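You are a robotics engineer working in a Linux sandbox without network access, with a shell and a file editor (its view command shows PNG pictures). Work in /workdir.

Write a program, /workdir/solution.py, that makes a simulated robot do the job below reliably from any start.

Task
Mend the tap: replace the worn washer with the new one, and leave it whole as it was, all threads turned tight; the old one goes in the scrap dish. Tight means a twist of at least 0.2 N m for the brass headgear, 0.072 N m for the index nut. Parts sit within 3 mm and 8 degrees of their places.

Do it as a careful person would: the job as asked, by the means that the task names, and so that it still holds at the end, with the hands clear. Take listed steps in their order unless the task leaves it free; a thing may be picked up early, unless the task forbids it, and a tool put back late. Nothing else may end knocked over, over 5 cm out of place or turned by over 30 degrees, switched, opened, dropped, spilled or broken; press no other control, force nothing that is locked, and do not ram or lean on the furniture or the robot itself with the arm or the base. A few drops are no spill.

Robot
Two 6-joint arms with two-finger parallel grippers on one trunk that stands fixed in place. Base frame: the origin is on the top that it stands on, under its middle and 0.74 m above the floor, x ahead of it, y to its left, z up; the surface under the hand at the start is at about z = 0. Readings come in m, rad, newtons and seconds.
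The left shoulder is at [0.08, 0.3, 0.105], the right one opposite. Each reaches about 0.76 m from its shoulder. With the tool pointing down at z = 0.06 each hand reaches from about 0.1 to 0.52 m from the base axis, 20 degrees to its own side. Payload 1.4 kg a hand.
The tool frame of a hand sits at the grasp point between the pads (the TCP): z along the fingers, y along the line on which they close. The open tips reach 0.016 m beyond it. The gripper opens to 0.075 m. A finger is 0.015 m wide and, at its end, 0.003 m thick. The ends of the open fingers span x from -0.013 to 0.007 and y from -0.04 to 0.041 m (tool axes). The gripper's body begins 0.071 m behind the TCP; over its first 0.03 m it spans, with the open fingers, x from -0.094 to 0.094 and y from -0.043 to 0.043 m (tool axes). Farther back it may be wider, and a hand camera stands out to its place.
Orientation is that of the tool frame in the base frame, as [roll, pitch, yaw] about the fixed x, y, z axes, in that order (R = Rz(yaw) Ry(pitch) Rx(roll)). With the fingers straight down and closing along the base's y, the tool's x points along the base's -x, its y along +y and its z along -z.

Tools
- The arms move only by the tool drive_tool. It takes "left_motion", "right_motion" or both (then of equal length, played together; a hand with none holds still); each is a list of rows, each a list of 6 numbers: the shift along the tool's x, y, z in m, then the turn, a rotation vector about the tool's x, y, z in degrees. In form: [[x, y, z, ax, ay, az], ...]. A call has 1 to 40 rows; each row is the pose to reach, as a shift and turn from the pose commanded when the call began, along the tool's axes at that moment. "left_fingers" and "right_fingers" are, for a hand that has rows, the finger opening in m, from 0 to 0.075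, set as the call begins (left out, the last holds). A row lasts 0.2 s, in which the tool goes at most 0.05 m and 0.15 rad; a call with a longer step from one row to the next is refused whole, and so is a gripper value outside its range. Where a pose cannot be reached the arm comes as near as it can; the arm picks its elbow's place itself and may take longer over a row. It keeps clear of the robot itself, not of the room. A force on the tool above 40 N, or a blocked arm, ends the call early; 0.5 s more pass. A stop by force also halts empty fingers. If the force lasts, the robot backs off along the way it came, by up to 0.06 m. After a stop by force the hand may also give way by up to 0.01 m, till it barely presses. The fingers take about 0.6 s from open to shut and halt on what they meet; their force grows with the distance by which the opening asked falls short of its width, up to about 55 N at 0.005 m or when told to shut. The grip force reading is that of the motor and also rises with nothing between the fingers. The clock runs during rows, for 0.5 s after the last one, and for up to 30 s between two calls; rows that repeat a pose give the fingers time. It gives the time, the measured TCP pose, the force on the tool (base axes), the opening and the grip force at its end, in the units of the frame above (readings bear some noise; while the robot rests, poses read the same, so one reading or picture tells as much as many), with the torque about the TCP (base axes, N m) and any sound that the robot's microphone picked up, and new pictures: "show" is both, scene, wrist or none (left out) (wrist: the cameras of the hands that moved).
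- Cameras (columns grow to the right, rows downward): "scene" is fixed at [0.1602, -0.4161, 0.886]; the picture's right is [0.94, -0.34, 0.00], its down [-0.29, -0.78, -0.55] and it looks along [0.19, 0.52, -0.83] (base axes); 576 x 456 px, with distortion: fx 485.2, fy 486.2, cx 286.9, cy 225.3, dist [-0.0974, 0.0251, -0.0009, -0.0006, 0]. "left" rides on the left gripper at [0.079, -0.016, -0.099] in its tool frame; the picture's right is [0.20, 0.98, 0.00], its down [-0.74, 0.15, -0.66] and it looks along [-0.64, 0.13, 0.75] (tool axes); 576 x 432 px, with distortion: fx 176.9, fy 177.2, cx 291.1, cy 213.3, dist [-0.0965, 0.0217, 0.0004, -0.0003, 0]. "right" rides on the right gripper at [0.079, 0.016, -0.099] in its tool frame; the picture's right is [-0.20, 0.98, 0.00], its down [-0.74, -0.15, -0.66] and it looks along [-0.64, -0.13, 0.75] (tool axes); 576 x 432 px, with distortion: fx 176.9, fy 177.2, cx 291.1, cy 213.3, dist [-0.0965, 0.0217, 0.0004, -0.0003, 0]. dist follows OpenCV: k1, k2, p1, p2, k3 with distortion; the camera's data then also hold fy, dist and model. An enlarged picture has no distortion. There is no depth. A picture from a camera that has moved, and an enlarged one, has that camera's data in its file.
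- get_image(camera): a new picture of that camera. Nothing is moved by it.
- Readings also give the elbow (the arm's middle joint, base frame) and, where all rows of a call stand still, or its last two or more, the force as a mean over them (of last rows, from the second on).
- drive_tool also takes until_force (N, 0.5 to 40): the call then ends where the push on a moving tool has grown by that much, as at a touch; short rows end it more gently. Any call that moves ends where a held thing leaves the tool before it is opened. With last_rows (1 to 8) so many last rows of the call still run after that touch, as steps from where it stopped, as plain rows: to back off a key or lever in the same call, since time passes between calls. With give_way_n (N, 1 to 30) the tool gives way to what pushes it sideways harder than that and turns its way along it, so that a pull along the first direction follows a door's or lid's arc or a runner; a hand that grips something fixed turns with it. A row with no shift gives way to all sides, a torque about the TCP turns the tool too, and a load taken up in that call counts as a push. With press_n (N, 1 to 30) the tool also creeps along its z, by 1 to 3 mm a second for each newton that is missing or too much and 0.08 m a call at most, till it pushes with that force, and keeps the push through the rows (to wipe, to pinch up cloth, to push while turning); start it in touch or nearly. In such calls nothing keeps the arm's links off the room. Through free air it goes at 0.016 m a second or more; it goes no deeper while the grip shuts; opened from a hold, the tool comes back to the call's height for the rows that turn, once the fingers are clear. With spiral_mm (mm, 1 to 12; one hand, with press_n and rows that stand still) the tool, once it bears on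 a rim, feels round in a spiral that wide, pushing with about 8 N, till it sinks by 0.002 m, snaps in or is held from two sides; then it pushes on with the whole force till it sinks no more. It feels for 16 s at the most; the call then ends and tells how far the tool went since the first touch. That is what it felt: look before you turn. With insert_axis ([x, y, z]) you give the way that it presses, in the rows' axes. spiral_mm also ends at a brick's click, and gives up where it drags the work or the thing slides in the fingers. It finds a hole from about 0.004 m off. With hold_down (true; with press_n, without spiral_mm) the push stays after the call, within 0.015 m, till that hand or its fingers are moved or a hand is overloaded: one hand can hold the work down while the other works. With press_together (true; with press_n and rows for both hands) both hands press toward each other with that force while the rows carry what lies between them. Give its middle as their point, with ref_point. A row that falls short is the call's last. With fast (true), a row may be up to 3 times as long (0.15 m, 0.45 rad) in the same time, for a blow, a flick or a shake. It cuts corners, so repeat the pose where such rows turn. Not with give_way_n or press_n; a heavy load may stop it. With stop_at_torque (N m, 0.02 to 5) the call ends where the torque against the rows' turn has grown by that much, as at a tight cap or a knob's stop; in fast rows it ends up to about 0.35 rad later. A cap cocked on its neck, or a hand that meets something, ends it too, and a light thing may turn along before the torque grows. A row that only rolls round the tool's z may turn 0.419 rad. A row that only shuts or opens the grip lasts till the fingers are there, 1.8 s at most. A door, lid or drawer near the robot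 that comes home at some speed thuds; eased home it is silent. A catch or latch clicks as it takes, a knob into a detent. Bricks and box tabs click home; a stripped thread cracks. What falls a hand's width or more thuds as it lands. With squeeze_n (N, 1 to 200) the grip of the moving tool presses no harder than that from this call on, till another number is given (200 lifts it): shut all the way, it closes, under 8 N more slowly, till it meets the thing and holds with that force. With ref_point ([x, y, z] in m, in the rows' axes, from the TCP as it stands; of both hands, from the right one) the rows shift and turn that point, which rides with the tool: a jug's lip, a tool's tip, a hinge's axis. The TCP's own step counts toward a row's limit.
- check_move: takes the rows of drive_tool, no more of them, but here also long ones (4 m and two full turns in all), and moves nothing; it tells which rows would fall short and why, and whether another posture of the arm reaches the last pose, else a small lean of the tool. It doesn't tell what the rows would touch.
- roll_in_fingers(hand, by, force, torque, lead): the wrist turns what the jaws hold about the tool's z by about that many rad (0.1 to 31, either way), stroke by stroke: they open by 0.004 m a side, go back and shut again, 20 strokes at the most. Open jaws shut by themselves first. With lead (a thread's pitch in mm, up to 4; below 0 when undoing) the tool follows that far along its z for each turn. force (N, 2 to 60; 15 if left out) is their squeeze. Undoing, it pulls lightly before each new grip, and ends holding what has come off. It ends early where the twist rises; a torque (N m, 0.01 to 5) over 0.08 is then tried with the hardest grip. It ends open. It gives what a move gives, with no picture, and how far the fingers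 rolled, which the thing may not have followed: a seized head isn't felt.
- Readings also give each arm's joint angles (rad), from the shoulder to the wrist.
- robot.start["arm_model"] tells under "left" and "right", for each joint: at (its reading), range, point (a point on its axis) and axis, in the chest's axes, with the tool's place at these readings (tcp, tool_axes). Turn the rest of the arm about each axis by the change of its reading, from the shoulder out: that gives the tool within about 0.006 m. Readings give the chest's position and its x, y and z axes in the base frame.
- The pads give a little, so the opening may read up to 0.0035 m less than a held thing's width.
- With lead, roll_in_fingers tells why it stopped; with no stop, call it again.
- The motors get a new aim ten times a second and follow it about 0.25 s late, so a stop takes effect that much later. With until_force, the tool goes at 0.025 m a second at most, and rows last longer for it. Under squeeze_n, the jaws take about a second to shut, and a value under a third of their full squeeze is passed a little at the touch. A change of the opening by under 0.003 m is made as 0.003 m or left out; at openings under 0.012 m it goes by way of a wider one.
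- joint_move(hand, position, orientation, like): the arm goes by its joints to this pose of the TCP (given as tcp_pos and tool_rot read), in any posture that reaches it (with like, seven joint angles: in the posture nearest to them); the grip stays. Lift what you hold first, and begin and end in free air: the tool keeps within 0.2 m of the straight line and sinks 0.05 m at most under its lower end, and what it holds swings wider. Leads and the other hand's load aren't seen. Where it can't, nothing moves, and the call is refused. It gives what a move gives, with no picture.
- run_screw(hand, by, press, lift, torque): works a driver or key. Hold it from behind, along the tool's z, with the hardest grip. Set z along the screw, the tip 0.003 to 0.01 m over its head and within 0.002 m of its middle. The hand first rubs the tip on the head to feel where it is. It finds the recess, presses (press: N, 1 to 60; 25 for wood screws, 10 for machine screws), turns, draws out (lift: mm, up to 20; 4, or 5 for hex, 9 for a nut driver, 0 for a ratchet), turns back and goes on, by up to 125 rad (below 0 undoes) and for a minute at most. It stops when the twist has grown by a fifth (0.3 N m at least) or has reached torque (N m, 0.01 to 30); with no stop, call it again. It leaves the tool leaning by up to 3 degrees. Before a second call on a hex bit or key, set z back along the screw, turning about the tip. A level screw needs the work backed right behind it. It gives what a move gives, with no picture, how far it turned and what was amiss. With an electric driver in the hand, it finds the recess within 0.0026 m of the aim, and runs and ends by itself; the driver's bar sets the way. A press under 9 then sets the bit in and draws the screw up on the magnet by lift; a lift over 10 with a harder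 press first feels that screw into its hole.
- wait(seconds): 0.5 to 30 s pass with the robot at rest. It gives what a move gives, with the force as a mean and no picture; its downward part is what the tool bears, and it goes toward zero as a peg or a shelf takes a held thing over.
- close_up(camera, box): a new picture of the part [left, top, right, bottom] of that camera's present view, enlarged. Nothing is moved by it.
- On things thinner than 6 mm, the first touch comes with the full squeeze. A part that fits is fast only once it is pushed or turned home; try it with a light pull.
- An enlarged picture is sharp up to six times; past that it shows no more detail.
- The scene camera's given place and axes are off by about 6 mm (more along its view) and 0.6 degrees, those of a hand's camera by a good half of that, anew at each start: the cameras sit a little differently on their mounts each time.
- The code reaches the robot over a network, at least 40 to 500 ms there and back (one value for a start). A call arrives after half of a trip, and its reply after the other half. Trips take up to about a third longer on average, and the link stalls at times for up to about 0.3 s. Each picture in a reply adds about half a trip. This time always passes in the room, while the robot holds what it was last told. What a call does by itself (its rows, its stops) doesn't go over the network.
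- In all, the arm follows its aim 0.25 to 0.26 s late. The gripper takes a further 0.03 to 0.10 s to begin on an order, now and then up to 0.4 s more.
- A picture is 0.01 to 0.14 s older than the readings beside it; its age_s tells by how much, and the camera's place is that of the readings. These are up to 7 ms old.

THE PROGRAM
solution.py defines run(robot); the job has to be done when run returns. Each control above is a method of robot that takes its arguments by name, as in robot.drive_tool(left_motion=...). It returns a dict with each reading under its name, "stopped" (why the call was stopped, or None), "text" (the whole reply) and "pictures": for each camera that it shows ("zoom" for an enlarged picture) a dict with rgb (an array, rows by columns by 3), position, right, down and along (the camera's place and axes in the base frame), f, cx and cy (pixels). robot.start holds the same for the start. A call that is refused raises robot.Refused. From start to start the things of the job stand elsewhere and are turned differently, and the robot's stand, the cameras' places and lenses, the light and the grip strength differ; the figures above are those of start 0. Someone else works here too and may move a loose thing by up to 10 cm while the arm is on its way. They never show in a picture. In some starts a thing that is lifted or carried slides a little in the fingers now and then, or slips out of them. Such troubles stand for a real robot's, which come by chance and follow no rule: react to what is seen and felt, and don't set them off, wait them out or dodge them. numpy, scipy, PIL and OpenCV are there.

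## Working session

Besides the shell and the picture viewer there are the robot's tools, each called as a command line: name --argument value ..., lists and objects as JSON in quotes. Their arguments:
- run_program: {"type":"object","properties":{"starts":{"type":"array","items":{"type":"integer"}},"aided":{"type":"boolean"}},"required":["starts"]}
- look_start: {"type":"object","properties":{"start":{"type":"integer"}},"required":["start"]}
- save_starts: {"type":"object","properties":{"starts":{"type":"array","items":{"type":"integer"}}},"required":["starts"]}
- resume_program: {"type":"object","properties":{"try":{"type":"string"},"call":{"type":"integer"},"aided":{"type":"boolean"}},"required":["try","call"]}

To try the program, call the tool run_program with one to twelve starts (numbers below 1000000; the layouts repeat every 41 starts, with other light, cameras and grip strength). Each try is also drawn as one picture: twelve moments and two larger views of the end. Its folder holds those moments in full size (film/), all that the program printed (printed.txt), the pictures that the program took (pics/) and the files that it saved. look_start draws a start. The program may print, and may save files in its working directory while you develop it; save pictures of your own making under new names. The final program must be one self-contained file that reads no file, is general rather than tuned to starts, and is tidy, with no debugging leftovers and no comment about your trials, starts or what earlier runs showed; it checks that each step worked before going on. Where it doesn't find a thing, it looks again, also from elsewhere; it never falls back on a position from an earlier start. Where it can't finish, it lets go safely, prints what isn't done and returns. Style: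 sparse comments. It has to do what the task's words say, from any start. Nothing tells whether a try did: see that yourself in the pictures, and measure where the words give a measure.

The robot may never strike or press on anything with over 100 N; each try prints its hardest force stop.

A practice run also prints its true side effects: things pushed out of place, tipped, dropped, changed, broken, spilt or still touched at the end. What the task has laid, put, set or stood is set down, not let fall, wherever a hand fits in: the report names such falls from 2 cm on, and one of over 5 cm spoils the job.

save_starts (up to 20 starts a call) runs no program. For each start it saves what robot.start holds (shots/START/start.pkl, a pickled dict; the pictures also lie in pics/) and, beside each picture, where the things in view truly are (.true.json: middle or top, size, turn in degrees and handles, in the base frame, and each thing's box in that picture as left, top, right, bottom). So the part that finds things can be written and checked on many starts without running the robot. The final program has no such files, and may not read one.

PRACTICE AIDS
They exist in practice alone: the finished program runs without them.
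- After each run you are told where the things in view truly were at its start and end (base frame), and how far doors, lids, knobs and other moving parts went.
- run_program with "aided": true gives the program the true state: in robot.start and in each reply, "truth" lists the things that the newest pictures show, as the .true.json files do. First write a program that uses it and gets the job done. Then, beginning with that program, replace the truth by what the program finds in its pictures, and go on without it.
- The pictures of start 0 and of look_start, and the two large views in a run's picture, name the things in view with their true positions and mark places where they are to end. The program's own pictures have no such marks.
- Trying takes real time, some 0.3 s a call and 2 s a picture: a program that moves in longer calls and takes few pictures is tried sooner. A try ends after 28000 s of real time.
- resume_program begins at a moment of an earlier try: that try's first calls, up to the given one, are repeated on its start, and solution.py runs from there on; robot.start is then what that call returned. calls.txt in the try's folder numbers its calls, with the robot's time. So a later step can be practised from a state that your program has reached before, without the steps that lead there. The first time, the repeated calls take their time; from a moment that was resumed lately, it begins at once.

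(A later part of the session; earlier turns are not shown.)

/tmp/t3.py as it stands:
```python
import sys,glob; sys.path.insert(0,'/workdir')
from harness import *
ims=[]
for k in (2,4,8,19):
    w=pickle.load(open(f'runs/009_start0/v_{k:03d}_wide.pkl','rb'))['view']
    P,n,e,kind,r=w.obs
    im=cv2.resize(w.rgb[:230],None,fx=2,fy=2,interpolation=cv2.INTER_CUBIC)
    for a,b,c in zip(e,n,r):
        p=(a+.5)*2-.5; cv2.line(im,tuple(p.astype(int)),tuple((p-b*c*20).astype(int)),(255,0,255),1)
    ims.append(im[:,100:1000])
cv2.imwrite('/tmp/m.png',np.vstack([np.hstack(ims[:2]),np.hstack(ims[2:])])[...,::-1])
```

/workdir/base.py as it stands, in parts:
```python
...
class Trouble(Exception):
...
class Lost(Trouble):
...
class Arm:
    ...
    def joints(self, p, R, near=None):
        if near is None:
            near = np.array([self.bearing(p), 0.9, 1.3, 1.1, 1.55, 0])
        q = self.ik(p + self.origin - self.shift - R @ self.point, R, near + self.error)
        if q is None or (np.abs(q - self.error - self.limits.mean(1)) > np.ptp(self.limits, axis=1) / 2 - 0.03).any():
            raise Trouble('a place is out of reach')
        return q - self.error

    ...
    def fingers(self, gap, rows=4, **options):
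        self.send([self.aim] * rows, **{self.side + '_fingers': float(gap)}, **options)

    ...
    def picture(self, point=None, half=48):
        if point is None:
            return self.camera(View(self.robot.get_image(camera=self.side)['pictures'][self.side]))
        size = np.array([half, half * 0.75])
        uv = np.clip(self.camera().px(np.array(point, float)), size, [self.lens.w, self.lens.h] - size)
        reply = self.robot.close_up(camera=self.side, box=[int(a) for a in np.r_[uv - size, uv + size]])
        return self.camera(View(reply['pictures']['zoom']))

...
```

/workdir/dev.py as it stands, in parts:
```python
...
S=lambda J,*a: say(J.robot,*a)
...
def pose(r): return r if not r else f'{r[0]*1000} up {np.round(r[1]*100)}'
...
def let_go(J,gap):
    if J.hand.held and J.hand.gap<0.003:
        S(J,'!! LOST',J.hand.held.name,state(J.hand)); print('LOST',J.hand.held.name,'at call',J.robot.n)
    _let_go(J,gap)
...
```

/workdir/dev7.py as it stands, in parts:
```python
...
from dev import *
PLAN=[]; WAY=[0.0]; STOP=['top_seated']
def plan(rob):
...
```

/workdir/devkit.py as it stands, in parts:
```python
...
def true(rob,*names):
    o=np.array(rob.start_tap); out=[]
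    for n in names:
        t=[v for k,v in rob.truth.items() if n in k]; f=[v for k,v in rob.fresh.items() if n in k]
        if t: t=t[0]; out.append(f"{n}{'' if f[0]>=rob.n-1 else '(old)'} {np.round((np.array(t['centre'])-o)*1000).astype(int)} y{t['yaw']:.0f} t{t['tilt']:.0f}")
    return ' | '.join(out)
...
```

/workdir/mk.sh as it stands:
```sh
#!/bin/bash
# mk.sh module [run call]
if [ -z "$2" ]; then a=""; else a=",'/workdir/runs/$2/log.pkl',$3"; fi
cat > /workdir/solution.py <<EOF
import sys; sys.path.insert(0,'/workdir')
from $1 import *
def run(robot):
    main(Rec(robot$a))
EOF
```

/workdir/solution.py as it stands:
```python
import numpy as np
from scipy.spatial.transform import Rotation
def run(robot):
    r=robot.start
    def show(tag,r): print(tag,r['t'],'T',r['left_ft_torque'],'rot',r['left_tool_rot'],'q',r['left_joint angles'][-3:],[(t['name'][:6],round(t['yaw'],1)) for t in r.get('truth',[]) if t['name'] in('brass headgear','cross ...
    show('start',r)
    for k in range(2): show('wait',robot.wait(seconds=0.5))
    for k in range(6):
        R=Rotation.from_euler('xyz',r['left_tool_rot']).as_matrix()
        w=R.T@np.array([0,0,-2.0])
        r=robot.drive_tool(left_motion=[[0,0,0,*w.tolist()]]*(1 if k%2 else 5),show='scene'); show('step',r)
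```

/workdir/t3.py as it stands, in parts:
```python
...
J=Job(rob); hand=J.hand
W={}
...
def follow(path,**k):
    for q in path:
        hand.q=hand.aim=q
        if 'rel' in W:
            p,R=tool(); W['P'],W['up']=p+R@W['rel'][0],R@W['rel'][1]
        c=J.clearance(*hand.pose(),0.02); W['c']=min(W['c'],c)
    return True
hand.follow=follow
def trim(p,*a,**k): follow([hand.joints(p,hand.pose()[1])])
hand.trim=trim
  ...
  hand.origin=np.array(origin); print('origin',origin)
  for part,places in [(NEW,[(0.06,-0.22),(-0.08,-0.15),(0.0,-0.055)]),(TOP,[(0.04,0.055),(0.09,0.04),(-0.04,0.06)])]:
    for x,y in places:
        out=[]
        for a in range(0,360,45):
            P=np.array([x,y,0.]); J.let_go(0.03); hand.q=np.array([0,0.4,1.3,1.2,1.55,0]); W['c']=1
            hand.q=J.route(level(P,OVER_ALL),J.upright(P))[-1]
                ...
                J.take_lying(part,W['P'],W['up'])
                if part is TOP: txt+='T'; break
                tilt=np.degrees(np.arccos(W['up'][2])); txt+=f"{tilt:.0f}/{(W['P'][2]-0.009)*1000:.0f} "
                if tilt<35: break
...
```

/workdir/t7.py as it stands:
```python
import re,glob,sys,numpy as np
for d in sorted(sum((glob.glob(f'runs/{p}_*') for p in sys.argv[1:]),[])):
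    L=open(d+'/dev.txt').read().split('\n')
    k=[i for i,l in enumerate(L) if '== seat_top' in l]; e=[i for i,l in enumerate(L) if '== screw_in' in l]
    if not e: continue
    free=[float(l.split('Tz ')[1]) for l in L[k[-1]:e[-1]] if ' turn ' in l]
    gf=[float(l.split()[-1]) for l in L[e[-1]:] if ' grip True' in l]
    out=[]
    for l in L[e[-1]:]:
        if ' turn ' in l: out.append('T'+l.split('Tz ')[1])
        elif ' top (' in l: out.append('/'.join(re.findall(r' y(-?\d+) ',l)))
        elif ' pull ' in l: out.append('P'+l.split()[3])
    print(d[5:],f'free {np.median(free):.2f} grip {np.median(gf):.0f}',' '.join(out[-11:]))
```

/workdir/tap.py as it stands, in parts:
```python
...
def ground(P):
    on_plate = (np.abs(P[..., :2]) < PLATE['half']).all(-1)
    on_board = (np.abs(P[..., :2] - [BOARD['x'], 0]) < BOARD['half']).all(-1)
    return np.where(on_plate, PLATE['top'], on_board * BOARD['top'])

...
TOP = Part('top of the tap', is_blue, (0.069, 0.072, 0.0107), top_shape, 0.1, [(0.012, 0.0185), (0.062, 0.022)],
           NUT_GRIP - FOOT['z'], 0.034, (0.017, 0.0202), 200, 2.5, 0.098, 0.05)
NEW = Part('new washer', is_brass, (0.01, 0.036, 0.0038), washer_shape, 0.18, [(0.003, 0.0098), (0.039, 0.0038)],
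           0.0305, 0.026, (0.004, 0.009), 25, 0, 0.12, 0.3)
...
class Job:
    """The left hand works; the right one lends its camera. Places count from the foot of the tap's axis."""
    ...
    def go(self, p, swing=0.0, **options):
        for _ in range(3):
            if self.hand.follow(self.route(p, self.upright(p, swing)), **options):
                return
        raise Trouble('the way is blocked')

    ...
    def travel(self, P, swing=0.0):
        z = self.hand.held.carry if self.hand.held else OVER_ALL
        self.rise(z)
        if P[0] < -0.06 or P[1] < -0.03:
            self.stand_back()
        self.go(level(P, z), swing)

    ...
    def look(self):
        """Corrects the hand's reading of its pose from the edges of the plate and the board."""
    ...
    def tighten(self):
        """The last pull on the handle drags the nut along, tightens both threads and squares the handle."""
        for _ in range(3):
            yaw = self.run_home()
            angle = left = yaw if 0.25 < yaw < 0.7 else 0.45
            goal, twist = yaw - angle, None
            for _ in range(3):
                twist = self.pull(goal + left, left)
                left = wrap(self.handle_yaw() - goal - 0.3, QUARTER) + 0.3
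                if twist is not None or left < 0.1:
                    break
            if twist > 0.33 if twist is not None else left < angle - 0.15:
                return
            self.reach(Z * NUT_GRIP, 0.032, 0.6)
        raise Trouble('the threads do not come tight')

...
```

```bash
cd /workdir; sed -i "s/                if part is TOP: txt+='T'; break\n//" t3.py; python - <<'EOF'
s=open('t3.py').read()
s=s.replace("                if part is TOP: txt+='T'; break\n","")
s=s.replace("def trim(p,*a,**k): follow([hand.joints(p,hand.pose()[1])])","def trim(p,*a,**k): return follow([hand.joints(p,hand.pose()[1])])")
s=s.replace("(W['P'][2]-0.009)*1000","(W['P'][2]-ground(W['P']))*1000")
s=s.replace("[(NEW,[(0.06,-0.22),(-0.08,-0.15),(0.0,-0.055)]),(TOP,[(0.04,0.055),(0.09,0.04),(-0.04,0.06)])]","[(TOP,[(0.04,0.1),(0.1,0.04),(-0.04,0.1),(0.03,-0.09)])]")
s=s.replace("J.let_go(0.03); hand.q","J.let_go(0.03); J.stand=None; hand.q")
s=s.replace("range(0,360,45)","range(0,360,30)")
open('t3.py','w').write(s)
EOF
time python t3.py
```

```text
origin (0.375, 0.1, 0)
top 0.04 0.1 86/19 1/-0  c21|86/18 1/-0  c21|3/0  c20|1/0  c22|1/0  c25|0/-0  c11|0/0  c11|0/0  c12|86/19 1/-0  c14|86/19 1/-0  c18|86/19 1/-0  c16|86/19 1/-0  c21
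top 0.1 0.04 86/19 1/-0  c16|86/19 1/-0  c16|86/18 1/-0  c17|0/-0  c22|1/0  c25|0/-0  c11|2/-0  c18|86/19 1/-0  c13|86/19 1/-0  c15|86/19 1/-0  c19|86/19 1/-0  c25|86/18 1/-0  c16
top -0.04 0.1 86/19 1/-0  c20|86/18 1/-0  c21|3/0  c20|1/0  c24|1/0  c25|0/-0  c11|0/0  c19|0/0  c20|1/0  c11|3/-0  c12|86/19 1/-0  c16|86/19 1/-0  c15
top 0.03 -0.09 86/18 1/-0  c15|86/18 1/-0  c14|86/18 1/-0  c3|86/18 1/-0  c3|86/18 1/-0  c13|86/19 1/-0  c14|86/19 1/-0  c5|2/0  c6|2/-0  c15|0/-0  c11|86/19 1/-0  c24|86/18 1/-0  c20
origin (0.325, 0.1, 0)
top 0.04 0.1 84/19 0/0  c20|84/18 0/0  c20|3/0  c21|1/0  c24|1/0  c25|0/-0  c11|0/-0  c11|0/-0  c14|84/19 0/0  c18|86/19 2/-0  c18|84/19 0/0  c16|84/19 0/0  c20
top 0.1 0.04 86/19 0/0  c17|86/18 0/0  c17|3/0  c15|1/-0  c22|1/-0  c25|0/-0  c11|1/-0  c16|86/19 1/-0  c13|86/19 2/-0  c15|1/0  c7|86/19 0/0  c20|86/19 0/0  c20
top -0.04 0.1 86/19 0/0  c18|86/18 2/-0  c21|0/-0  c22|1/0  c25|1/0  c25|1/-0  c10|0/0  c10|0/-0  c20|2/0  c11|3/0  c12|86/19 2/-0  c16|87/19 2/-0  c16
top 0.03 -0.09 86/18 0/0  c16|86/18 0/0  c15|86/18 1/-0  c6|2/-0  c8|86/18 0/0  c13|86/18 1/-0  c12|86/19 1/-0  c5|2/0  c6|2/-0  c15|2/0  c21|86/19 0/0  c20|86/18 0/0  c20
origin (0.375, 0.2, 0)
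top 0.04 0.1 86/19 0/0  c18|86/18 0/0  c18|3/-0  c17|1/-0  c22|1/0  c23|0/-0  c11|0/-0  c11|2/0  c10|86/19 0/0  c17|86/19 0/0  c15|86/19 0/0  c16|86/19 0/0  c18
top 0.1 0.04 86/19 0/0  c17|86/19 0/0  c17|86/18 0/0  c18|2/0  c17|1/0  c23|0/-0  c11|2/0  c14|86/19 1/-0  c13|86/19 0/0  c16|2/-0  c17|86/19 0/0  c18|86/18 0/0  c17
top -0.04 0.1 86/19 0/0  c18|86/18 0/0  c18|3/0  c17|1/0  c23|1/0  c23|0/-0  c11|0/0  c20|0/0  c14|2/0  c13|86/19 0/0  c15|86/19 0/0  c17|86/19 0/0  c16
top 0.03 -0.09 86/18 0/0  c17|86/18 0/0  c16|86/18 1/-0  c6|1/0  c2|86/18 0/0  c12|86/19 1/-0  c14|2/0  c6|2/0  c9|1/-0  c22|1/0  c20|3/0  c17|86/19 0/0  c18
origin (0.325, 0.2, 0)
top 0.04 0.1 86/19 0/0  c20|86/18 0/0  c18|3/-0  c17|1/0  c23|1/0  c23|2/0  c11|2/-0  c11|2/-0  c10|86/19 0/0  c17|86/19 0/0  c15|86/19 0/0  c16|86/19 0/0  c20
top 0.1 0.04 86/19 0/0  c17|86/18 0/0  c17|3/-0  c15|1/0  c22|1/0  c23|2/0  c11|2/-0  c16|86/19 1/-0  c13|4/-0  c13|1/-0  c22|86/19 0/0  c20|86/19 0/0  c19
top -0.04 0.1 87/18 0/0  c20|87/18 0/0  c18|3/0  c17|1/0  c23|1/0  c23|Xtake_ly>take>reach c31|2/-0  c19|0/0  c14|2/0  c13|86/19 0/0  c15|86/19 0/0  c17|86/19 0/0  c16
top 0.03 -0.09 86/18 0/0  c18|86/18 0/0  c17|86/18 1/-0  c5|2/0  c6|86/18 0/0  c9|86/19 1/-0  c14|86/19 1/-0  c5|2/-0  c6|1/-0  c23|1/-0  c22|3/0  c17|86/19 0/0  c20
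real	1m54.664s
user	1m54.646s
sys	0m0.084s
```

```bash
cd /workdir; sed -i "s/STOP=\['top_seated'\]/STOP=[]/" dev7.py; cat > scen.txt <<'EOF'
[["open_tap",0.1]]
[["open_tap",0.075]]
[["close_tap",0.1]]
[["close_tap",0.125]]
EOF
./mk.sh dev7
```

```text
(no output)
```

run_program --starts '[107,108,123,124]' --aided true

```text
start 107: the program ran to its end; ended at 658 s after 332 calls; force stops 0; side effects: none; picture: runs/046_start107/film.png
truly, at the start (base frame, m): new washer middle [0.32, -0.121, 0.029], turned 57.0 degrees; brass headgear middle [0.375, 0.1, 0.1], turned -90.0 degrees; chrome shroud middle [0.375, 0.1, 0.086], turned -90.0 degrees; cross handle middle [0.375, 0.1, 0.121], turned -90.0 degrees; marker ring middle [0.375, 0.1, 0.129], turned -90.0 degrees; index nut middle [0.375, 0.1, 0.139], turned -90.0 degrees; tap scrap top [0.375, 0.275, 0.013], turned -90.0 degrees; red shorts middle [0.411, -0.294, 0.033], its own corners (two of the hem, then the upper outer ends) [[0.363, -0.284, 0.001], [0.369, -0.402, 0.001], [0.478, -0.414, 0.005], [0.504, -0.266, 0.003]], the middle of its top edge [0.433, -0.371, 0.001], 18% lying open; scrap dish middle [0.375, 0.275, 0.02], turned -90.0 degrees; spare tap body middle [0.358, 0.1, 0.039], turned -90.0 degrees; tap mending board middle [0.345, 0.1, 0.005], turned -90.0 degrees; teal t-shirt middle [0.419, 0.525, 0.035], its own corners (two of the hem, then the upper outer ends) [[0.338, 0.53, 0.002], [0.414, 0.548, 0.001], [0.435, 0.427, 0.001], [0.358, 0.598, 0.003]], the middle of its top edge [0.511, 0.472, 0.002], 17% lying open; tea towel middle [0.722, -0.261, 0.191], its own corners [[0.856, -0.25, 0.088], [0.611, -0.25, 0.066], [0.593, -0.272, 0.082], [0.833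, -0.266, 0.065]], 10% lying open; tap leaflet middle [0.661, 0.062, 0.133], turned -83.0 degrees; tea towel middle [0.784, -0.259, -0.104], its own corners [[0.927, -0.249, -0.205], [0.661, -0.246, -0.229], [0.642, -0.265, -0.205], [0.913, -0.268, -0.225]], 10% lying open
truly, at the end (base frame, m): brass headgear middle [0.375, 0.1, 0.1], turned -66.0 degrees; chrome shroud middle [0.376, 0.1, 0.086], turned -66.0 degrees; cross handle middle [0.375, 0.1, 0.121], turned -91.0 degrees; marker ring middle [0.375, 0.1, 0.129], turned -91.0 degrees; index nut middle [0.375, 0.1, 0.139], turned -128.0 degrees; worn washer middle [0.374, 0.276, 0.033], turned -61.0 degrees; tap scrap top [0.375, 0.275, 0.013], turned -90.0 degrees; spare tap body middle [0.358, 0.1, 0.039], turned -90.0 degrees; tap mending board middle [0.345, 0.1, 0.005], turned -90.0 degrees; red shorts middle [0.411, -0.295, 0.033], its own corners (two of the hem, then the upper outer ends) [[0.363, -0.284, 0.001], [0.369, -0.402, 0.001], [0.478, -0.414, 0.004], [0.504, -0.266, 0.003]], the middle of its top edge [0.433, -0.371, 0.001], 18% lying open; scrap dish middle [0.375, 0.275, 0.02], turned -90.0 degrees; tap leaflet middle [0.661, 0.062, 0.133], turned -83.0 degrees; tea towel middle [0.722, -0.261, 0.191], its own corners [[0.856, -0.25, 0.088], [0.611, -0.25, 0.066], [0.593, -0.272, 0.082], [0.833, -0.266, 0.065]], 10% lying open
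plan [['close_tap', 0.1]]
LOST top of the tap at call 195

start 108: the program ran to its end; ended at 668 s after 311 calls; force stops 0; side effects: none; picture: runs/046_start108/film.png
truly, at the start (base frame, m): new washer middle [0.418, -0.135, 0.029], turned 81.0 degrees; brass headgear middle [0.375, 0.1, 0.1], turned -90.0 degrees; chrome shroud middle [0.375, 0.1, 0.086], turned -90.0 degrees; cross handle middle [0.375, 0.1, 0.121], turned -90.0 degrees; index nut middle [0.375, 0.1, 0.139], turned -90.0 degrees; tap scrap top [0.375, 0.275, 0.013], turned -90.0 degrees; red shorts middle [0.411, -0.294, 0.033], its own corners (two of the hem, then the upper outer ends) [[0.363, -0.284, 0.001], [0.369, -0.402, 0.001], [0.478, -0.414, 0.005], [0.504, -0.266, 0.003]], the middle of its top edge [0.433, -0.371, 0.001], 18% lying open; scrap dish middle [0.375, 0.275, 0.02], turned -90.0 degrees; spare tap body middle [0.358, 0.1, 0.039], turned -90.0 degrees; tap mending board middle [0.345, 0.1, 0.005], turned -90.0 degrees; teal t-shirt middle [0.419, 0.525, 0.035], its own corners (two of the hem, then the upper outer ends) [[0.338, 0.53, 0.002], [0.414, 0.548, 0.001], [0.435, 0.427, 0.001], [0.358, 0.598, 0.003]], the middle of its top edge [0.511, 0.472, 0.002], 17% lying open; tap leaflet middle [0.649, 0.159, 0.133], turned -90.0 degrees; tea towel middle [0.723, -0.259, 0.191], its own corners [[0.858, -0.25, 0.087], [0.611, -0.248, 0.066], [0.592, -0.273, 0.082], [0.836, -0.265, 0.065]], 10% lying open
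truly, at the end (base frame, m): brass headgear middle [0.375, 0.1, 0.1], turned -65.0 degrees; chrome shroud middle [0.376, 0.1, 0.086], turned -65.0 degrees; cross handle middle [0.375, 0.1, 0.121], turned -91.0 degrees; marker ring middle [0.375, 0.1, 0.129], turned -91.0 degrees; index nut middle [0.375, 0.1, 0.139], turned -118.0 degrees; worn washer middle [0.375, 0.273, 0.033], turned -62.0 degrees; tap scrap top [0.375, 0.275, 0.013], turned -90.0 degrees; spare tap body middle [0.358, 0.1, 0.039], turned -90.0 degrees; tap mending board middle [0.345, 0.1, 0.005], turned -90.0 degrees; scrap dish middle [0.375, 0.275, 0.02], turned -90.0 degrees; red shorts middle [0.411, -0.295, 0.033], its own corners (two of the hem, then the upper outer ends) [[0.363, -0.284, 0.001], [0.369, -0.402, 0.001], [0.478, -0.414, 0.004], [0.504, -0.266, 0.003]], the middle of its top edge [0.433, -0.371, 0.001], 18% lying open; tap leaflet middle [0.649, 0.159, 0.133], turned -90.0 degrees; tea towel middle [0.723, -0.259, 0.191], its own corners [[0.858, -0.25, 0.087], [0.611, -0.248, 0.066], [0.592, -0.273, 0.082], [0.836, -0.265, 0.065]], 10% lying open
plan [['close_tap', 0.125]]
LOST top of the tap at call 184

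start 123: the program ran to its end; ended at 602 s after 309 calls; force stops 0; side effects: none; picture: runs/046_start123/film.png
truly, at the start (base frame, m): new washer middle [0.433, -0.032, 0.029], turned -34.0 degrees; brass headgear middle [0.375, 0.1, 0.1], turned -90.0 degrees; chrome shroud middle [0.375, 0.1, 0.086], turned -90.0 degrees; cross handle middle [0.375, 0.1, 0.121], turned -90.0 degrees; marker ring middle [0.375, 0.1, 0.129], turned -90.0 degrees; index nut middle [0.375, 0.1, 0.139], turned -90.0 degrees; tap scrap top [0.375, 0.275, 0.013], turned -90.0 degrees; red shorts middle [0.411, -0.294, 0.033], its own corners (two of the hem, then the upper outer ends) [[0.363, -0.284, 0.001], [0.369, -0.402, 0.001], [0.478, -0.414, 0.005], [0.504, -0.266, 0.003]], the middle of its top edge [0.433, -0.371, 0.001], 18% lying open; scrap dish middle [0.375, 0.275, 0.02], turned -90.0 degrees; spare tap body middle [0.358, 0.1, 0.039], turned -90.0 degrees; tap mending board middle [0.345, 0.1, 0.005], turned -90.0 degrees; teal t-shirt middle [0.419, 0.525, 0.035], its own corners (two of the hem, then the upper outer ends) [[0.338, 0.53, 0.002], [0.414, 0.548, 0.001], [0.435, 0.427, 0.001], [0.358, 0.598, 0.003]], the middle of its top edge [0.511, 0.472, 0.002], 17% lying open; tea towel middle [0.722, -0.261, 0.191], its own corners [[0.856, -0.25, 0.088], [0.611, -0.25, 0.066], [0.593, -0.272, 0.082], [0.833, -0.266, 0.065]], 10% lying open; tap leaflet middle [0.673, 0.097, 0.133], turned -91.0 degrees; tea towel middle [0.784, -0.259, -0.104], its own corners [[0.927, -0.249, -0.205], [0.661, -0.246, -0.229], [0.642, -0.265, -0.205], [0.913, -0.268, -0.225]], 10% lying open
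truly, at the end (base frame, m): brass headgear middle [0.375, 0.1, 0.1], turned -65.0 degrees; chrome shroud middle [0.376, 0.1, 0.086], turned -65.0 degrees; cross handle middle [0.375, 0.1, 0.121], turned -88.0 degrees; marker ring middle [0.375, 0.1, 0.129], turned -88.0 degrees; index nut middle [0.375, 0.1, 0.139], turned -110.0 degrees; worn washer middle [0.374, 0.277, 0.033], turned -62.0 degrees; tap scrap top [0.375, 0.275, 0.013], turned -90.0 degrees; spare tap body middle [0.358, 0.1, 0.039], turned -90.0 degrees; tap mending board middle [0.345, 0.1, 0.005], turned -90.0 degrees; scrap dish middle [0.375, 0.275, 0.02], turned -90.0 degrees; red shorts middle [0.411, -0.294, 0.033], its own corners (two of the hem, then the upper outer ends) [[0.363, -0.284, 0.001], [0.369, -0.402, 0.001], [0.478, -0.414, 0.004], [0.504, -0.266, 0.003]], the middle of its top edge [0.433, -0.371, 0.001], 18% lying open; tap leaflet middle [0.673, 0.097, 0.133], turned -91.0 degrees; tea towel middle [0.722, -0.261, 0.191], its own corners [[0.856, -0.25, 0.088], [0.611, -0.25, 0.066], [0.593, -0.272, 0.082], [0.833, -0.266, 0.065]], 10% lying open
plan [['open_tap', 0.075]]
LOST top of the tap at call 77

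start 124: the program ran to its end; ended at 722 s after 334 calls; force stops 0; side effects: none; picture: runs/046_start124/film.png
truly, at the start (base frame, m): new washer middle [0.463, 0.051, 0.029], turned 140.0 degrees; brass headgear middle [0.375, 0.2, 0.1], turned -90.0 degrees; chrome shroud middle [0.375, 0.2, 0.086], turned -90.0 degrees; cross handle middle [0.375, 0.2, 0.121], turned -90.0 degrees; marker ring middle [0.375, 0.2, 0.129], turned -90.0 degrees; index nut middle [0.375, 0.2, 0.139], turned -90.0 degrees; tap scrap top [0.375, 0.375, 0.013], turned -90.0 degrees; red shorts middle [0.412, -0.195, 0.033], its own corners (two of the hem, then the upper outer ends) [[0.363, -0.184, 0.001], [0.369, -0.302, 0.001], [0.478, -0.314, 0.004], [0.504, -0.166, 0.003]], the middle of its top edge [0.433, -0.271, 0.001], 18% lying open; scrap dish middle [0.375, 0.375, 0.02], turned -90.0 degrees; spare tap body middle [0.358, 0.2, 0.039], turned -90.0 degrees; tap mending board middle [0.345, 0.2, 0.005], turned -90.0 degrees; tap leaflet middle [0.656, 0.23, 0.133], turned -89.0 degrees; teal t-shirt middle [0.419, 0.625, 0.035], its own corners (two of the hem, then the upper outer ends) [[0.338, 0.63, 0.002], [0.414, 0.648, 0.001], [0.435, 0.527, 0.001], [0.358, 0.698, 0.003]], the middle of its top edge [0.511, 0.572, 0.002], 17% lying open; tea towel middle [0.722, -0.161, 0.191], its own corners [[0.856, -0.15, 0.088], [0.611, -0.15, 0.066], [0.593, -0.172, 0.082], [0.833, -0.166, 0.065]], 10% lying open
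truly, at the end (base frame, m): brass headgear middle [0.375, 0.2, 0.1], turned -68.0 degrees; chrome shroud middle [0.374, 0.201, 0.086], turned -64.0 degrees; cross handle middle [0.375, 0.2, 0.121], turned -89.0 degrees; marker ring middle [0.375, 0.2, 0.129], turned -89.0 degrees; index nut middle [0.375, 0.2, 0.139], turned -114.0 degrees; worn washer middle [0.375, 0.376, 0.033], turned -60.0 degrees; tap scrap top [0.375, 0.375, 0.013], turned -90.0 degrees; spare tap body middle [0.358, 0.2, 0.039], turned -90.0 degrees; tap mending board middle [0.345, 0.2, 0.005], turned -90.0 degrees; scrap dish middle [0.375, 0.375, 0.02], turned -90.0 degrees; red shorts middle [0.412, -0.195, 0.033], its own corners (two of the hem, then the upper outer ends) [[0.363, -0.184, 0.001], [0.369, -0.302, 0.001], [0.478, -0.314, 0.004], [0.504, -0.166, 0.003]], the middle of its top edge [0.433, -0.271, 0.001], 18% lying open; tap leaflet middle [0.656, 0.23, 0.133], turned -89.0 degrees
plan [['open_tap', 0.1]]
LOST top of the tap at call 85
```

```bash
cd /workdir; for d in runs/046_*; do echo == $d; grep -h "DROPPED\|take_lying\|stand_up\|spot top\| pull " $d/dev.txt | cut -c1-215; done; python t7.py 046 | cut -c1-200
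```

```text
== runs/046_start107
180 spot top of the tap [41.1 59.1 23. ] up [  0.   0. 100.] 0.059 headgear [41 59 64] y-17 t0
194 !! DROPPED p [42.6 59.2 98.3] yaw 2 tilt 16.6 side -0.3 gap 0.0 Tz -0.04 headgear [42 58 64] y-17 t0 | nut [ 42  58 103] y-14 t0
199 spot top of the tap [42.7 59.  23. ] up [  0.   0. 100.] 0.067 headgear [42 58 64] y-17 t0
327 pull 26 26 0.81 headgear [  0   0 100] y-66 t0 | handle [  0   0 121] y-91 t0 | nut [  0   0 139] y-128 t0
== runs/046_start108
166 spot top of the tap [40.2 57.1 23. ] up [  0.   0. 100.] 0.063 headgear [41 57 64] y-17 t0
183 !! DROPPED p [ 28.2  35.6 101.6] yaw -9 tilt 16.4 side -0.6 gap 0.0 Tz 0.03 headgear [28 38 64] y-29 t0 | nut [ 28  38 103] y-25 t0
191 spot top of the tap [27.4 38.8 23. ] up [  0.   0. 100.] 0.18 headgear [28 38 64] y-29 t0
306 pull 27 27 0.7 headgear [  0   0 100] y-65 t0 | handle [  0   0 121] y-91 t0 | nut [  0   0 139] y-118 t0
== runs/046_start123
76 !! DROPPED p [-1.7  0.6 78.1] yaw -33 tilt 15.8 side -0.2 gap 0.0 Tz -0.01 headgear [  0   0 105] y-27 t0 | nut [  0   0 144] y-23 t0
185 spot top of the tap [42.8 54.5 23. ] up [  0.   0. 100.] 0.06 headgear [43 55 64] y-16 t0
304 pull 24 24 0.75 headgear [  0   0 100] y-65 t0 | handle [  0   0 121] y-88 t0 | nut [  0   0 139] y-110 t0
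== runs/046_start124
84 !! DROPPED p [ 46.8  54.3 101. ] yaw -6 tilt 17.6 side -0.2 gap 0.0 Tz 0.04 headgear [39 59 64] y-9 t0 | nut [ 39  59 103] y-8 t0
183 spot top of the tap [36.9 59.4 23. ] up [  0.   0. 100.] 0.053 headgear [39 59 64] y-9 t0
329 pull 22 22 0.77 headgear [  0   0 100] y-68 t0 | handle [  0   0 121] y-89 t0 | nut [  0   0 139] y-114 t0
046_start107 free 0.10 grip 57 T0.12 60/61/62 T0.12 -9/-8/-6 T0.22 -59/-59/-72 T0.38 -64/-64/-102 T0.81 P26 -66/-91/-128
046_start108 free 0.08 grip 53 T0.08 58/59/61 T0.08 -10/-10/-8 T0.20 -58/-58/-67 T0.36 -62/-63/-90 T0.70 P27 -65/-91/-118
046_start123 free 0.07 grip 55 T0.09 62/63/65 T0.10 -7/-6/-4 T0.30 -60/-59/-67 T0.48 -63/-64/-87 T0.75 P24 -65/-88/-110
046_start124 free 0.08 grip 59 T0.05 60/62/63 T0.05 -9/-7/-6 T0.34 -63/-62/-74 T0.39 -66/-66/-92 T0.77 P22 -68/-89/-114
```

```bash
cd /workdir; sed -i 's/if twist > 0.33 if twist/if twist > 0.4 if twist/' tap.py; cat > dev9.py <<'EOF'
"""The top is let go tilted, so that it falls over; the test ends once it is parked."""
import dev, dev7
from dev import *
from dev7 import PLAN, plan
Arm.send=dev7._send
_park=Job.park_top
def park_top(J):
    if not PLAN: return _park(J)
    x,y,swing,lean=PLAN.pop(0); P=np.array([x,y,0.]); P[2]=ground(P)+0.012
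    J.travel(P,swing); J.look(); J.lean+=lean; J.go(P,swing)
    J.hand.held=None; J.hand.fingers(0.06,6); J.hand.fingers(0.06,4); J.hand.held=TOP
    J.hand.picture(); S(J,'!! TIPPED',true(J.robot,'headgear','nut'))
    raise Lost('test')
Job.park_top=park_top
def over(J): raise Trouble('the test is over')
Job.remove_washer=over
def main(rob):
    plan(rob); dev.main(rob)
EOF
cat > scen.txt <<'EOF'
[[0.04,0.105,0.0,0.5]]
[[0.04,0.055,0.0,-0.45]]
[[0.085,0.04,1.3,0.5]]
[[0.04,0.055,-1.3,0.5]]
[[0.04,0.055,0.7,0.5]]
[[0.03,-0.05,0.8,0.5]]
EOF
./mk.sh dev9
```

```text
(no output)
```

run_program --starts '[125,126,127,128,129,130]' --aided true

```text
start 125: the program ran to its end; ended at 446 s after 223 calls; force stops 0; side effects: none; picture: runs/047_start125/film.png
truly, at the start (base frame, m): new washer middle [0.439, -0.003, 0.029], turned -88.0 degrees; brass headgear middle [0.375, 0.2, 0.1], turned -90.0 degrees; chrome shroud middle [0.375, 0.2, 0.086], turned -90.0 degrees; cross handle middle [0.375, 0.2, 0.121], turned -90.0 degrees; marker ring middle [0.375, 0.2, 0.129], turned -90.0 degrees; index nut middle [0.375, 0.2, 0.139], turned -90.0 degrees; tap scrap top [0.375, 0.375, 0.013], turned -90.0 degrees; red shorts middle [0.412, -0.195, 0.033], its own corners (two of the hem, then the upper outer ends) [[0.363, -0.184, 0.001], [0.369, -0.302, 0.001], [0.478, -0.314, 0.004], [0.504, -0.166, 0.003]], the middle of its top edge [0.433, -0.271, 0.001], 18% lying open; scrap dish middle [0.375, 0.375, 0.02], turned -90.0 degrees; spare tap body middle [0.358, 0.2, 0.039], turned -90.0 degrees; tap mending board middle [0.345, 0.2, 0.005], turned -90.0 degrees; tap leaflet middle [0.678, 0.213, 0.133], turned -82.0 degrees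; teal t-shirt middle [0.419, 0.625, 0.035], its own corners (two of the hem, then the upper outer ends) [[0.338, 0.63, 0.002], [0.414, 0.648, 0.001], [0.435, 0.527, 0.001], [0.358, 0.698, 0.003]], the middle of its top edge [0.511, 0.572, 0.002], 17% lying open; tea towel middle [0.722, -0.161, 0.191], its own corners [[0.856, -0.15, 0.088], [0.611, -0.15, 0.066], [0.593, -0.172, 0.082], [0.833, -0.166, 0.065]], 10% lying open
truly, at the end (base frame, m): new washer middle [0.44, -0.003, 0.029], turned -88.0 degrees; fibre seal middle [0.375, 0.2, 0.069], turned -90.0 degrees; brass headgear middle [0.361, 0.091, 0.029], turned -60.0 degrees; chrome shroud middle [0.365, 0.093, 0.031], turned -65.0 degrees; cross handle middle [0.342, 0.083, 0.031], turned -60.0 degrees; marker ring middle [0.334, 0.079, 0.032], turned -60.0 degrees; index nut middle [0.325, 0.076, 0.033], turned -60.0 degrees; worn washer middle [0.376, 0.2, 0.065], turned -90.0 degrees; tap scrap top [0.375, 0.375, 0.013], turned -90.0 degrees; spare tap body middle [0.359, 0.2, 0.039], turned -90.0 degrees; tap mending board middle [0.346, 0.2, 0.005], turned -90.0 degrees; red shorts middle [0.412, -0.195, 0.033], its own corners (two of the hem, then the upper outer ends) [[0.363, -0.184, 0.001], [0.369, -0.302, 0.001], [0.478, -0.314, 0.004], [0.504, -0.166, 0.003]], the middle of its top edge [0.433, -0.271, 0.001], 18% lying open; scrap dish middle [0.375, 0.375, 0.02], turned -90.0 degrees; tap leaflet middle [0.678, 0.213, 0.133], turned -82.0 degrees
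plan [[0.03, -0.05, 0.8, 0.5]]
Stopped, as the top of the tap could not be brought to its place. Not done: take the top off the tap; put the worn washer in the scrap dish; fit the new washer; screw the top back in; tighten both threads

start 126: the program ran to its end; ended at 345 s after 158 calls; force stops 0; side effects: none; picture: runs/047_start126/film.png
truly, at the start (base frame, m): new washer middle [0.365, 0.022, 0.029], turned -56.0 degrees; brass headgear middle [0.375, 0.15, 0.1], turned -90.0 degrees; chrome shroud middle [0.375, 0.15, 0.086], turned -90.0 degrees; cross handle middle [0.375, 0.15, 0.121], turned -90.0 degrees; marker ring middle [0.375, 0.15, 0.129], turned -90.0 degrees; index nut middle [0.375, 0.15, 0.139], turned -90.0 degrees; tap scrap top [0.375, 0.325, 0.013], turned -90.0 degrees; red shorts middle [0.412, -0.245, 0.033], its own corners (two of the hem, then the upper outer ends) [[0.363, -0.234, 0.001], [0.369, -0.352, 0.001], [0.478, -0.364, 0.004], [0.504, -0.216, 0.003]], the middle of its top edge [0.433, -0.321, 0.001], 18% lying open; scrap dish middle [0.375, 0.325, 0.02], turned -90.0 degrees; spare tap body middle [0.358, 0.15, 0.039], turned -90.0 degrees; tap mending board middle [0.345, 0.15, 0.005], turned -90.0 degrees; tap leaflet middle [0.671, 0.204, 0.133], turned -84.0 degrees; teal t-shirt middle [0.419, 0.575, 0.035], its own corners (two of the hem, then the upper outer ends) [[0.338, 0.58, 0.002], [0.414, 0.598, 0.001], [0.435, 0.477, 0.001], [0.358, 0.648, 0.003]], the middle of its top edge [0.511, 0.522, 0.002], 17% lying open; tea towel middle [0.722, -0.211, 0.191], its own corners [[0.856, -0.2, 0.088], [0.611, -0.2, 0.066], [0.593, -0.222, 0.082], [0.833, -0.216, 0.065]], 10% lying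 open
truly, at the end (base frame, m): new washer middle [0.365, 0.022, 0.029], turned -56.0 degrees; fibre seal middle [0.375, 0.15, 0.069], turned -90.0 degrees; brass headgear middle [0.417, 0.205, 0.064], turned -131.0 degrees; chrome shroud middle [0.416, 0.206, 0.051], turned -120.0 degrees; cross handle middle [0.416, 0.204, 0.085], turned -131.0 degrees; marker ring middle [0.416, 0.204, 0.093], turned -131.0 degrees; index nut middle [0.417, 0.205, 0.103], turned -128.0 degrees; worn washer middle [0.375, 0.15, 0.065], turned -90.0 degrees; tap scrap top [0.375, 0.325, 0.013], turned -90.0 degrees; spare tap body middle [0.358, 0.15, 0.039], turned -90.0 degrees; tap mending board middle [0.345, 0.15, 0.005], turned -90.0 degrees; scrap dish middle [0.375, 0.325, 0.02], turned -90.0 degrees; tap leaflet middle [0.671, 0.204, 0.133], turned -84.0 degrees; red shorts middle [0.412, -0.245, 0.033], its own corners (two of the hem, then the upper outer ends) [[0.363, -0.234, 0.001], [0.369, -0.352, 0.001], [0.478, -0.364, 0.004], [0.504, -0.216, 0.003]], the middle of its top edge [0.433, -0.321, 0.001], 18% lying open; teal t-shirt middle [0.419, 0.575, 0.035], its own corners (two of the hem, then the upper outer ends) [[0.338, 0.58, 0.002], [0.414, 0.598, 0.001], [0.435, 0.477, 0.001], [0.358, 0.648, 0.003]], the middle of its top edge [0.511, 0.522, 0.002], 17% lying open; tea towel middle [0.722, -0.211, 0.191], its own corners [[0.856, -0.2, 0.088], [0.611, -0.2, 0.066], [0.593, -0.222, 0.082], [0.833, -0.216, 0.065]], 10% lying open
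plan [[0.04, 0.105, 0.0, 0.5]]
Stopped, as the test is over. Not done: put the worn washer in the scrap dish; fit the new washer; screw the top back in; tighten both threads

start 127: the program ran to its end; ended at 362 s after 150 calls; force stops 0; side effects: none; picture: runs/047_start127/film.png
truly, at the start (base frame, m): new washer middle [0.312, -0.143, 0.029], turned -22.0 degrees; chrome shroud middle [0.375, 0.1, 0.086], turned -90.0 degrees; cross handle middle [0.375, 0.1, 0.121], turned -90.0 degrees; marker ring middle [0.375, 0.1, 0.129], turned -90.0 degrees; index nut middle [0.375, 0.1, 0.139], turned -90.0 degrees; tap scrap top [0.375, 0.275, 0.013], turned -90.0 degrees; red shorts middle [0.41, -0.294, 0.033], its own corners (two of the hem, then the upper outer ends) [[0.363, -0.284, 0.001], [0.369, -0.402, 0.001], [0.478, -0.414, 0.005], [0.504, -0.266, 0.003]], the middle of its top edge [0.433, -0.371, 0.001], 18% lying open; scrap dish middle [0.375, 0.275, 0.02], turned -90.0 degrees; spare tap body middle [0.358, 0.1, 0.039], turned -90.0 degrees; tap mending board middle [0.345, 0.1, 0.005], turned -90.0 degrees; teal t-shirt middle [0.419, 0.525, 0.035], its own corners (two of the hem, then the upper outer ends) [[0.338, 0.53, 0.002], [0.414, 0.548, 0.001], [0.435, 0.427, 0.001], [0.358, 0.598, 0.003]], the middle of its top edge [0.511, 0.472, 0.002], 17% lying open; tap leaflet middle [0.655, 0.121, 0.133], turned -85.0 degrees; tea towel middle [0.722, -0.261, 0.191], its own corners [[0.856, -0.25, 0.088], [0.611, -0.25, 0.066], [0.593, -0.272, 0.082], [0.833, -0.266, 0.065]], 10% lying open
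truly, at the end (base frame, m): new washer middle [0.312, -0.143, 0.029], turned -22.0 degrees; fibre seal middle [0.375, 0.1, 0.069], turned -90.0 degrees; brass headgear middle [0.417, 0.155, 0.064], turned -132.0 degrees; chrome shroud middle [0.417, 0.156, 0.051], turned -129.0 degrees; cross handle middle [0.417, 0.155, 0.085], turned -130.0 degrees; marker ring middle [0.417, 0.155, 0.093], turned -130.0 degrees; index nut middle [0.417, 0.155, 0.103], turned -128.0 degrees; worn washer middle [0.375, 0.1, 0.065], turned -90.0 degrees; tap scrap top [0.375, 0.275, 0.013], turned -90.0 degrees; spare tap body middle [0.358, 0.1, 0.039], turned -90.0 degrees; tap mending board middle [0.345, 0.1, 0.005], turned -90.0 degrees; scrap dish middle [0.375, 0.275, 0.02], turned -90.0 degrees; red shorts middle [0.411, -0.294, 0.033], its own corners (two of the hem, then the upper outer ends) [[0.363, -0.284, 0.001], [0.369, -0.402, 0.001], [0.478, -0.414, 0.005], [0.504, -0.266, 0.003]], the middle of its top edge [0.433, -0.371, 0.001], 18% lying open; tap leaflet middle [0.655, 0.121, 0.133], turned -85.0 degrees; teal t-shirt middle [0.419, 0.525, 0.035], its own corners (two of the hem, then the upper outer ends) [[0.338, 0.53, 0.002], [0.414, 0.548, 0.001], [0.435, 0.427, 0.001], [0.358, 0.598, 0.003]], the middle of its top edge [0.511, 0.472, 0.002], 17% lying open; tea towel middle [0.722, -0.261, 0.191], its own corners [[0.856, -0.25, 0.088], [0.611, -0.25, 0.066], [0.593, -0.272, 0.082], [0.833, -0.266, 0.065]], 10% lying open
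plan [[0.04, 0.055, -1.3, 0.5]]
Stopped, as the test is over. Not done: put the worn washer in the scrap dish; fit the new washer; screw the top back in; tighten both threads

start 128: the program ran to its end; ended at 399 s after 214 calls; force stops 0; side effects: none; picture: runs/047_start128/film.png
truly, at the start (base frame, m): new washer middle [0.392, 0.039, 0.029], turned 69.0 degrees; brass headgear middle [0.375, 0.2, 0.1], turned -90.0 degrees; chrome shroud middle [0.375, 0.2, 0.086], turned -90.0 degrees; cross handle middle [0.375, 0.2, 0.121], turned -90.0 degrees; marker ring middle [0.375, 0.2, 0.129], turned -90.0 degrees; index nut middle [0.375, 0.2, 0.139], turned -90.0 degrees; tap scrap top [0.375, 0.375, 0.013], turned -90.0 degrees; red shorts middle [0.412, -0.195, 0.033], its own corners (two of the hem, then the upper outer ends) [[0.363, -0.184, 0.001], [0.369, -0.302, 0.001], [0.478, -0.314, 0.004], [0.504, -0.166, 0.003]], the middle of its top edge [0.433, -0.271, 0.001], 18% lying open; spare tap body middle [0.358, 0.2, 0.039], turned -90.0 degrees; scrap dish middle [0.375, 0.375, 0.02], turned -90.0 degrees; tap mending board middle [0.345, 0.2, 0.005], turned -90.0 degrees; tap leaflet middle [0.66, 0.239, 0.133], turned -87.0 degrees; teal t-shirt middle [0.419, 0.625, 0.035], its own corners (two of the hem, then the upper outer ends) [[0.338, 0.63, 0.002], [0.414, 0.648, 0.001], [0.435, 0.527, 0.001], [0.358, 0.698, 0.003]], the middle of its top edge [0.511, 0.572, 0.002], 17% lying open; tea towel middle [0.722, -0.161, 0.191], its own corners [[0.856, -0.15, 0.088], [0.611, -0.15, 0.066], [0.593, -0.172, 0.082], [0.833, -0.166, 0.065]], 10% lying open
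truly, at the end (base frame, m): new washer middle [0.392, 0.039, 0.029], turned 69.0 degrees; fibre seal middle [0.375, 0.2, 0.069], turned -90.0 degrees; brass headgear middle [0.416, 0.254, 0.064], turned 137.0 degrees; chrome shroud middle [0.417, 0.253, 0.051], turned 138.0 degrees; cross handle middle [0.416, 0.254, 0.085], turned 139.0 degrees; marker ring middle [0.416, 0.254, 0.093], turned 139.0 degrees; index nut middle [0.416, 0.254, 0.103], turned 141.0 degrees; worn washer middle [0.375, 0.2, 0.065], turned -90.0 degrees; tap scrap top [0.375, 0.375, 0.013], turned -90.0 degrees; spare tap body middle [0.358, 0.2, 0.039], turned -90.0 degrees; tap mending board middle [0.345, 0.2, 0.005], turned -90.0 degrees; scrap dish middle [0.375, 0.375, 0.02], turned -90.0 degrees; tap leaflet middle [0.66, 0.239, 0.133], turned -87.0 degrees; red shorts middle [0.412, -0.195, 0.033], its own corners (two of the hem, then the upper outer ends) [[0.363, -0.184, 0.001], [0.369, -0.302, 0.001], [0.478, -0.314, 0.004], [0.504, -0.166, 0.003]], the middle of its top edge [0.433, -0.271, 0.001], 18% lying open; teal t-shirt middle [0.419, 0.625, 0.035], its own corners (two of the hem, then the upper outer ends) [[0.338, 0.63, 0.002], [0.414, 0.648, 0.001], [0.435, 0.527, 0.001], [0.358, 0.698, 0.003]], the middle of its top edge [0.511, 0.572, 0.002], 17% lying open; tea towel middle [0.722, -0.161, 0.191], its own corners [[0.856, -0.15, 0.088], [0.611, -0.15, 0.066], [0.593, -0.172, 0.082], [0.833, -0.166, 0.065]], 10% lying open
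plan [[0.085, 0.04, 1.3, 0.5]]
Stopped, as the test is over. Not done: put the worn washer in the scrap dish; fit the new washer; screw the top back in; tighten both threads

start 129: the program ran to its end; ended at 354 s after 172 calls; force stops 0; side effects: none; picture: runs/047_start129/film.png
truly, at the start (base frame, m): new washer middle [0.296, 0.041, 0.029], turned -117.0 degrees; brass headgear middle [0.375, 0.2, 0.1], turned -90.0 degrees; chrome shroud middle [0.375, 0.2, 0.086], turned -90.0 degrees; cross handle middle [0.375, 0.2, 0.121], turned -90.0 degrees; marker ring middle [0.375, 0.2, 0.129], turned -90.0 degrees; index nut middle [0.375, 0.2, 0.139], turned -90.0 degrees; tap scrap top [0.375, 0.375, 0.013], turned -90.0 degrees; red shorts middle [0.412, -0.195, 0.033], its own corners (two of the hem, then the upper outer ends) [[0.363, -0.184, 0.001], [0.369, -0.302, 0.001], [0.478, -0.314, 0.004], [0.504, -0.166, 0.003]], the middle of its top edge [0.433, -0.271, 0.001], 18% lying open; spare tap body middle [0.358, 0.2, 0.039], turned -90.0 degrees; scrap dish middle [0.375, 0.375, 0.02], turned -90.0 degrees; tap mending board middle [0.345, 0.2, 0.005], turned -90.0 degrees; tap leaflet middle [0.664, 0.257, 0.133], turned -97.0 degrees; teal t-shirt middle [0.419, 0.625, 0.035], its own corners (two of the hem, then the upper outer ends) [[0.338, 0.63, 0.002], [0.414, 0.648, 0.001], [0.435, 0.527, 0.001], [0.358, 0.698, 0.003]], the middle of its top edge [0.511, 0.572, 0.002], 17% lying open; tea towel middle [0.722, -0.161, 0.191], its own corners [[0.856, -0.15, 0.088], [0.611, -0.15, 0.066], [0.593, -0.172, 0.082], [0.833, -0.166, 0.065]], 10% lying open
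truly, at the end (base frame, m): new washer middle [0.296, 0.041, 0.029], turned -117.0 degrees; fibre seal middle [0.374, 0.199, 0.069], turned -86.0 degrees; brass headgear middle [0.417, 0.253, 0.064], turned -39.0 degrees; chrome shroud middle [0.416, 0.253, 0.051], turned -36.0 degrees; cross handle middle [0.417, 0.253, 0.085], turned -39.0 degrees; marker ring middle [0.417, 0.253, 0.093], turned -39.0 degrees; index nut middle [0.417, 0.253, 0.103], turned -37.0 degrees; worn washer middle [0.375, 0.2, 0.065], turned -90.0 degrees; tap scrap top [0.375, 0.375, 0.013], turned -90.0 degrees; spare tap body middle [0.358, 0.2, 0.039], turned -90.0 degrees; tap mending board middle [0.345, 0.2, 0.005], turned -90.0 degrees; scrap dish middle [0.375, 0.375, 0.02], turned -90.0 degrees; tap leaflet middle [0.664, 0.257, 0.133], turned -97.0 degrees; red shorts middle [0.412, -0.195, 0.033], its own corners (two of the hem, then the upper outer ends) [[0.363, -0.184, 0.001], [0.369, -0.302, 0.001], [0.478, -0.314, 0.004], [0.504, -0.166, 0.003]], the middle of its top edge [0.433, -0.271, 0.001], 18% lying open; teal t-shirt middle [0.419, 0.625, 0.035], its own corners (two of the hem, then the upper outer ends) [[0.338, 0.63, 0.002], [0.414, 0.648, 0.001], [0.435, 0.527, 0.001], [0.358, 0.698, 0.003]], the middle of its top edge [0.511, 0.572, 0.002], 17% lying open
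plan [[0.04, 0.055, 0.7, 0.5]]
Stopped, as the test is over. Not done: put the worn washer in the scrap dish; fit the new washer; screw the top back in; tighten both threads

start 130: the program ran to its end; ended at 223 s after 86 calls; force stops 0; side effects: none; picture: runs/047_start130/film.png
truly, at the start (base frame, m): new washer middle [0.434, -0.027, 0.029], turned 155.0 degrees; brass headgear middle [0.375, 0.2, 0.1], turned -90.0 degrees; chrome shroud middle [0.375, 0.2, 0.086], turned -90.0 degrees; cross handle middle [0.375, 0.2, 0.121], turned -90.0 degrees; marker ring middle [0.375, 0.2, 0.129], turned -90.0 degrees; index nut middle [0.375, 0.2, 0.139], turned -90.0 degrees; tap scrap top [0.375, 0.375, 0.013], turned -90.0 degrees; scrap dish middle [0.375, 0.375, 0.02], turned -90.0 degrees; spare tap body middle [0.358, 0.2, 0.039], turned -90.0 degrees; red shorts middle [0.412, -0.195, 0.033], its own corners (two of the hem, then the upper outer ends) [[0.363, -0.184, 0.001], [0.369, -0.302, 0.001], [0.478, -0.314, 0.004], [0.504, -0.166, 0.003]], the middle of its top edge [0.433, -0.271, 0.001], 18% lying open; tap mending board middle [0.345, 0.2, 0.005], turned -90.0 degrees; tap leaflet middle [0.645, 0.273, 0.133], turned -90.0 degrees; teal t-shirt middle [0.419, 0.625, 0.035], its own corners (two of the hem, then the upper outer ends) [[0.338, 0.63, 0.002], [0.414, 0.648, 0.001], [0.435, 0.527, 0.001], [0.358, 0.698, 0.003]], the middle of its top edge [0.511, 0.572, 0.002], 17% lying open; tea towel middle [0.722, -0.161, 0.191], its own corners [[0.856, -0.15, 0.088], [0.611, -0.15, 0.066], [0.593, -0.172, 0.082], [0.833, -0.166, 0.065]], 10% lying open
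truly, at the end (base frame, m): new washer middle [0.434, -0.027, 0.029], turned 155.0 degrees; fibre seal middle [0.375, 0.2, 0.069], turned -90.0 degrees; brass headgear middle [0.422, 0.255, 0.064], turned -12.0 degrees; chrome shroud middle [0.422, 0.255, 0.051], turned -12.0 degrees; cross handle middle [0.422, 0.255, 0.085], turned -11.0 degrees; marker ring middle [0.422, 0.255, 0.093], turned -10.0 degrees; index nut middle [0.422, 0.255, 0.103], turned -8.0 degrees; worn washer middle [0.375, 0.2, 0.065], turned -90.0 degrees; tap scrap top [0.375, 0.375, 0.013], turned -90.0 degrees; spare tap body middle [0.358, 0.2, 0.039], turned -90.0 degrees; tap mending board middle [0.345, 0.2, 0.005], turned -90.0 degrees; tap leaflet middle [0.645, 0.273, 0.133], turned -90.0 degrees; scrap dish middle [0.375, 0.375, 0.02], turned -90.0 degrees; red shorts middle [0.412, -0.195, 0.033], its own corners (two of the hem, then the upper outer ends) [[0.363, -0.184, 0.001], [0.369, -0.302, 0.001], [0.478, -0.314, 0.004], [0.504, -0.166, 0.003]], the middle of its top edge [0.433, -0.271, 0.001], 18% lying open; teal t-shirt middle [0.419, 0.625, 0.035], its own corners (two of the hem, then the upper outer ends) [[0.338, 0.63, 0.002], [0.414, 0.648, 0.001], [0.435, 0.527, 0.001], [0.358, 0.698, 0.003]], the middle of its top edge [0.511, 0.572, 0.002], 17% lying open; tea towel middle [0.722, -0.161, 0.191], its own corners [[0.856, -0.15, 0.088], [0.611, -0.15, 0.066], [0.593, -0.172, 0.082], [0.833, -0.166, 0.065]], 10% lying open
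plan [[0.04, 0.055, 0.0, -0.45]]
Stopped, as the test is over. Not done: put the worn washer in the scrap dish; fit the new washer; screw the top back in; tighten both threads
```

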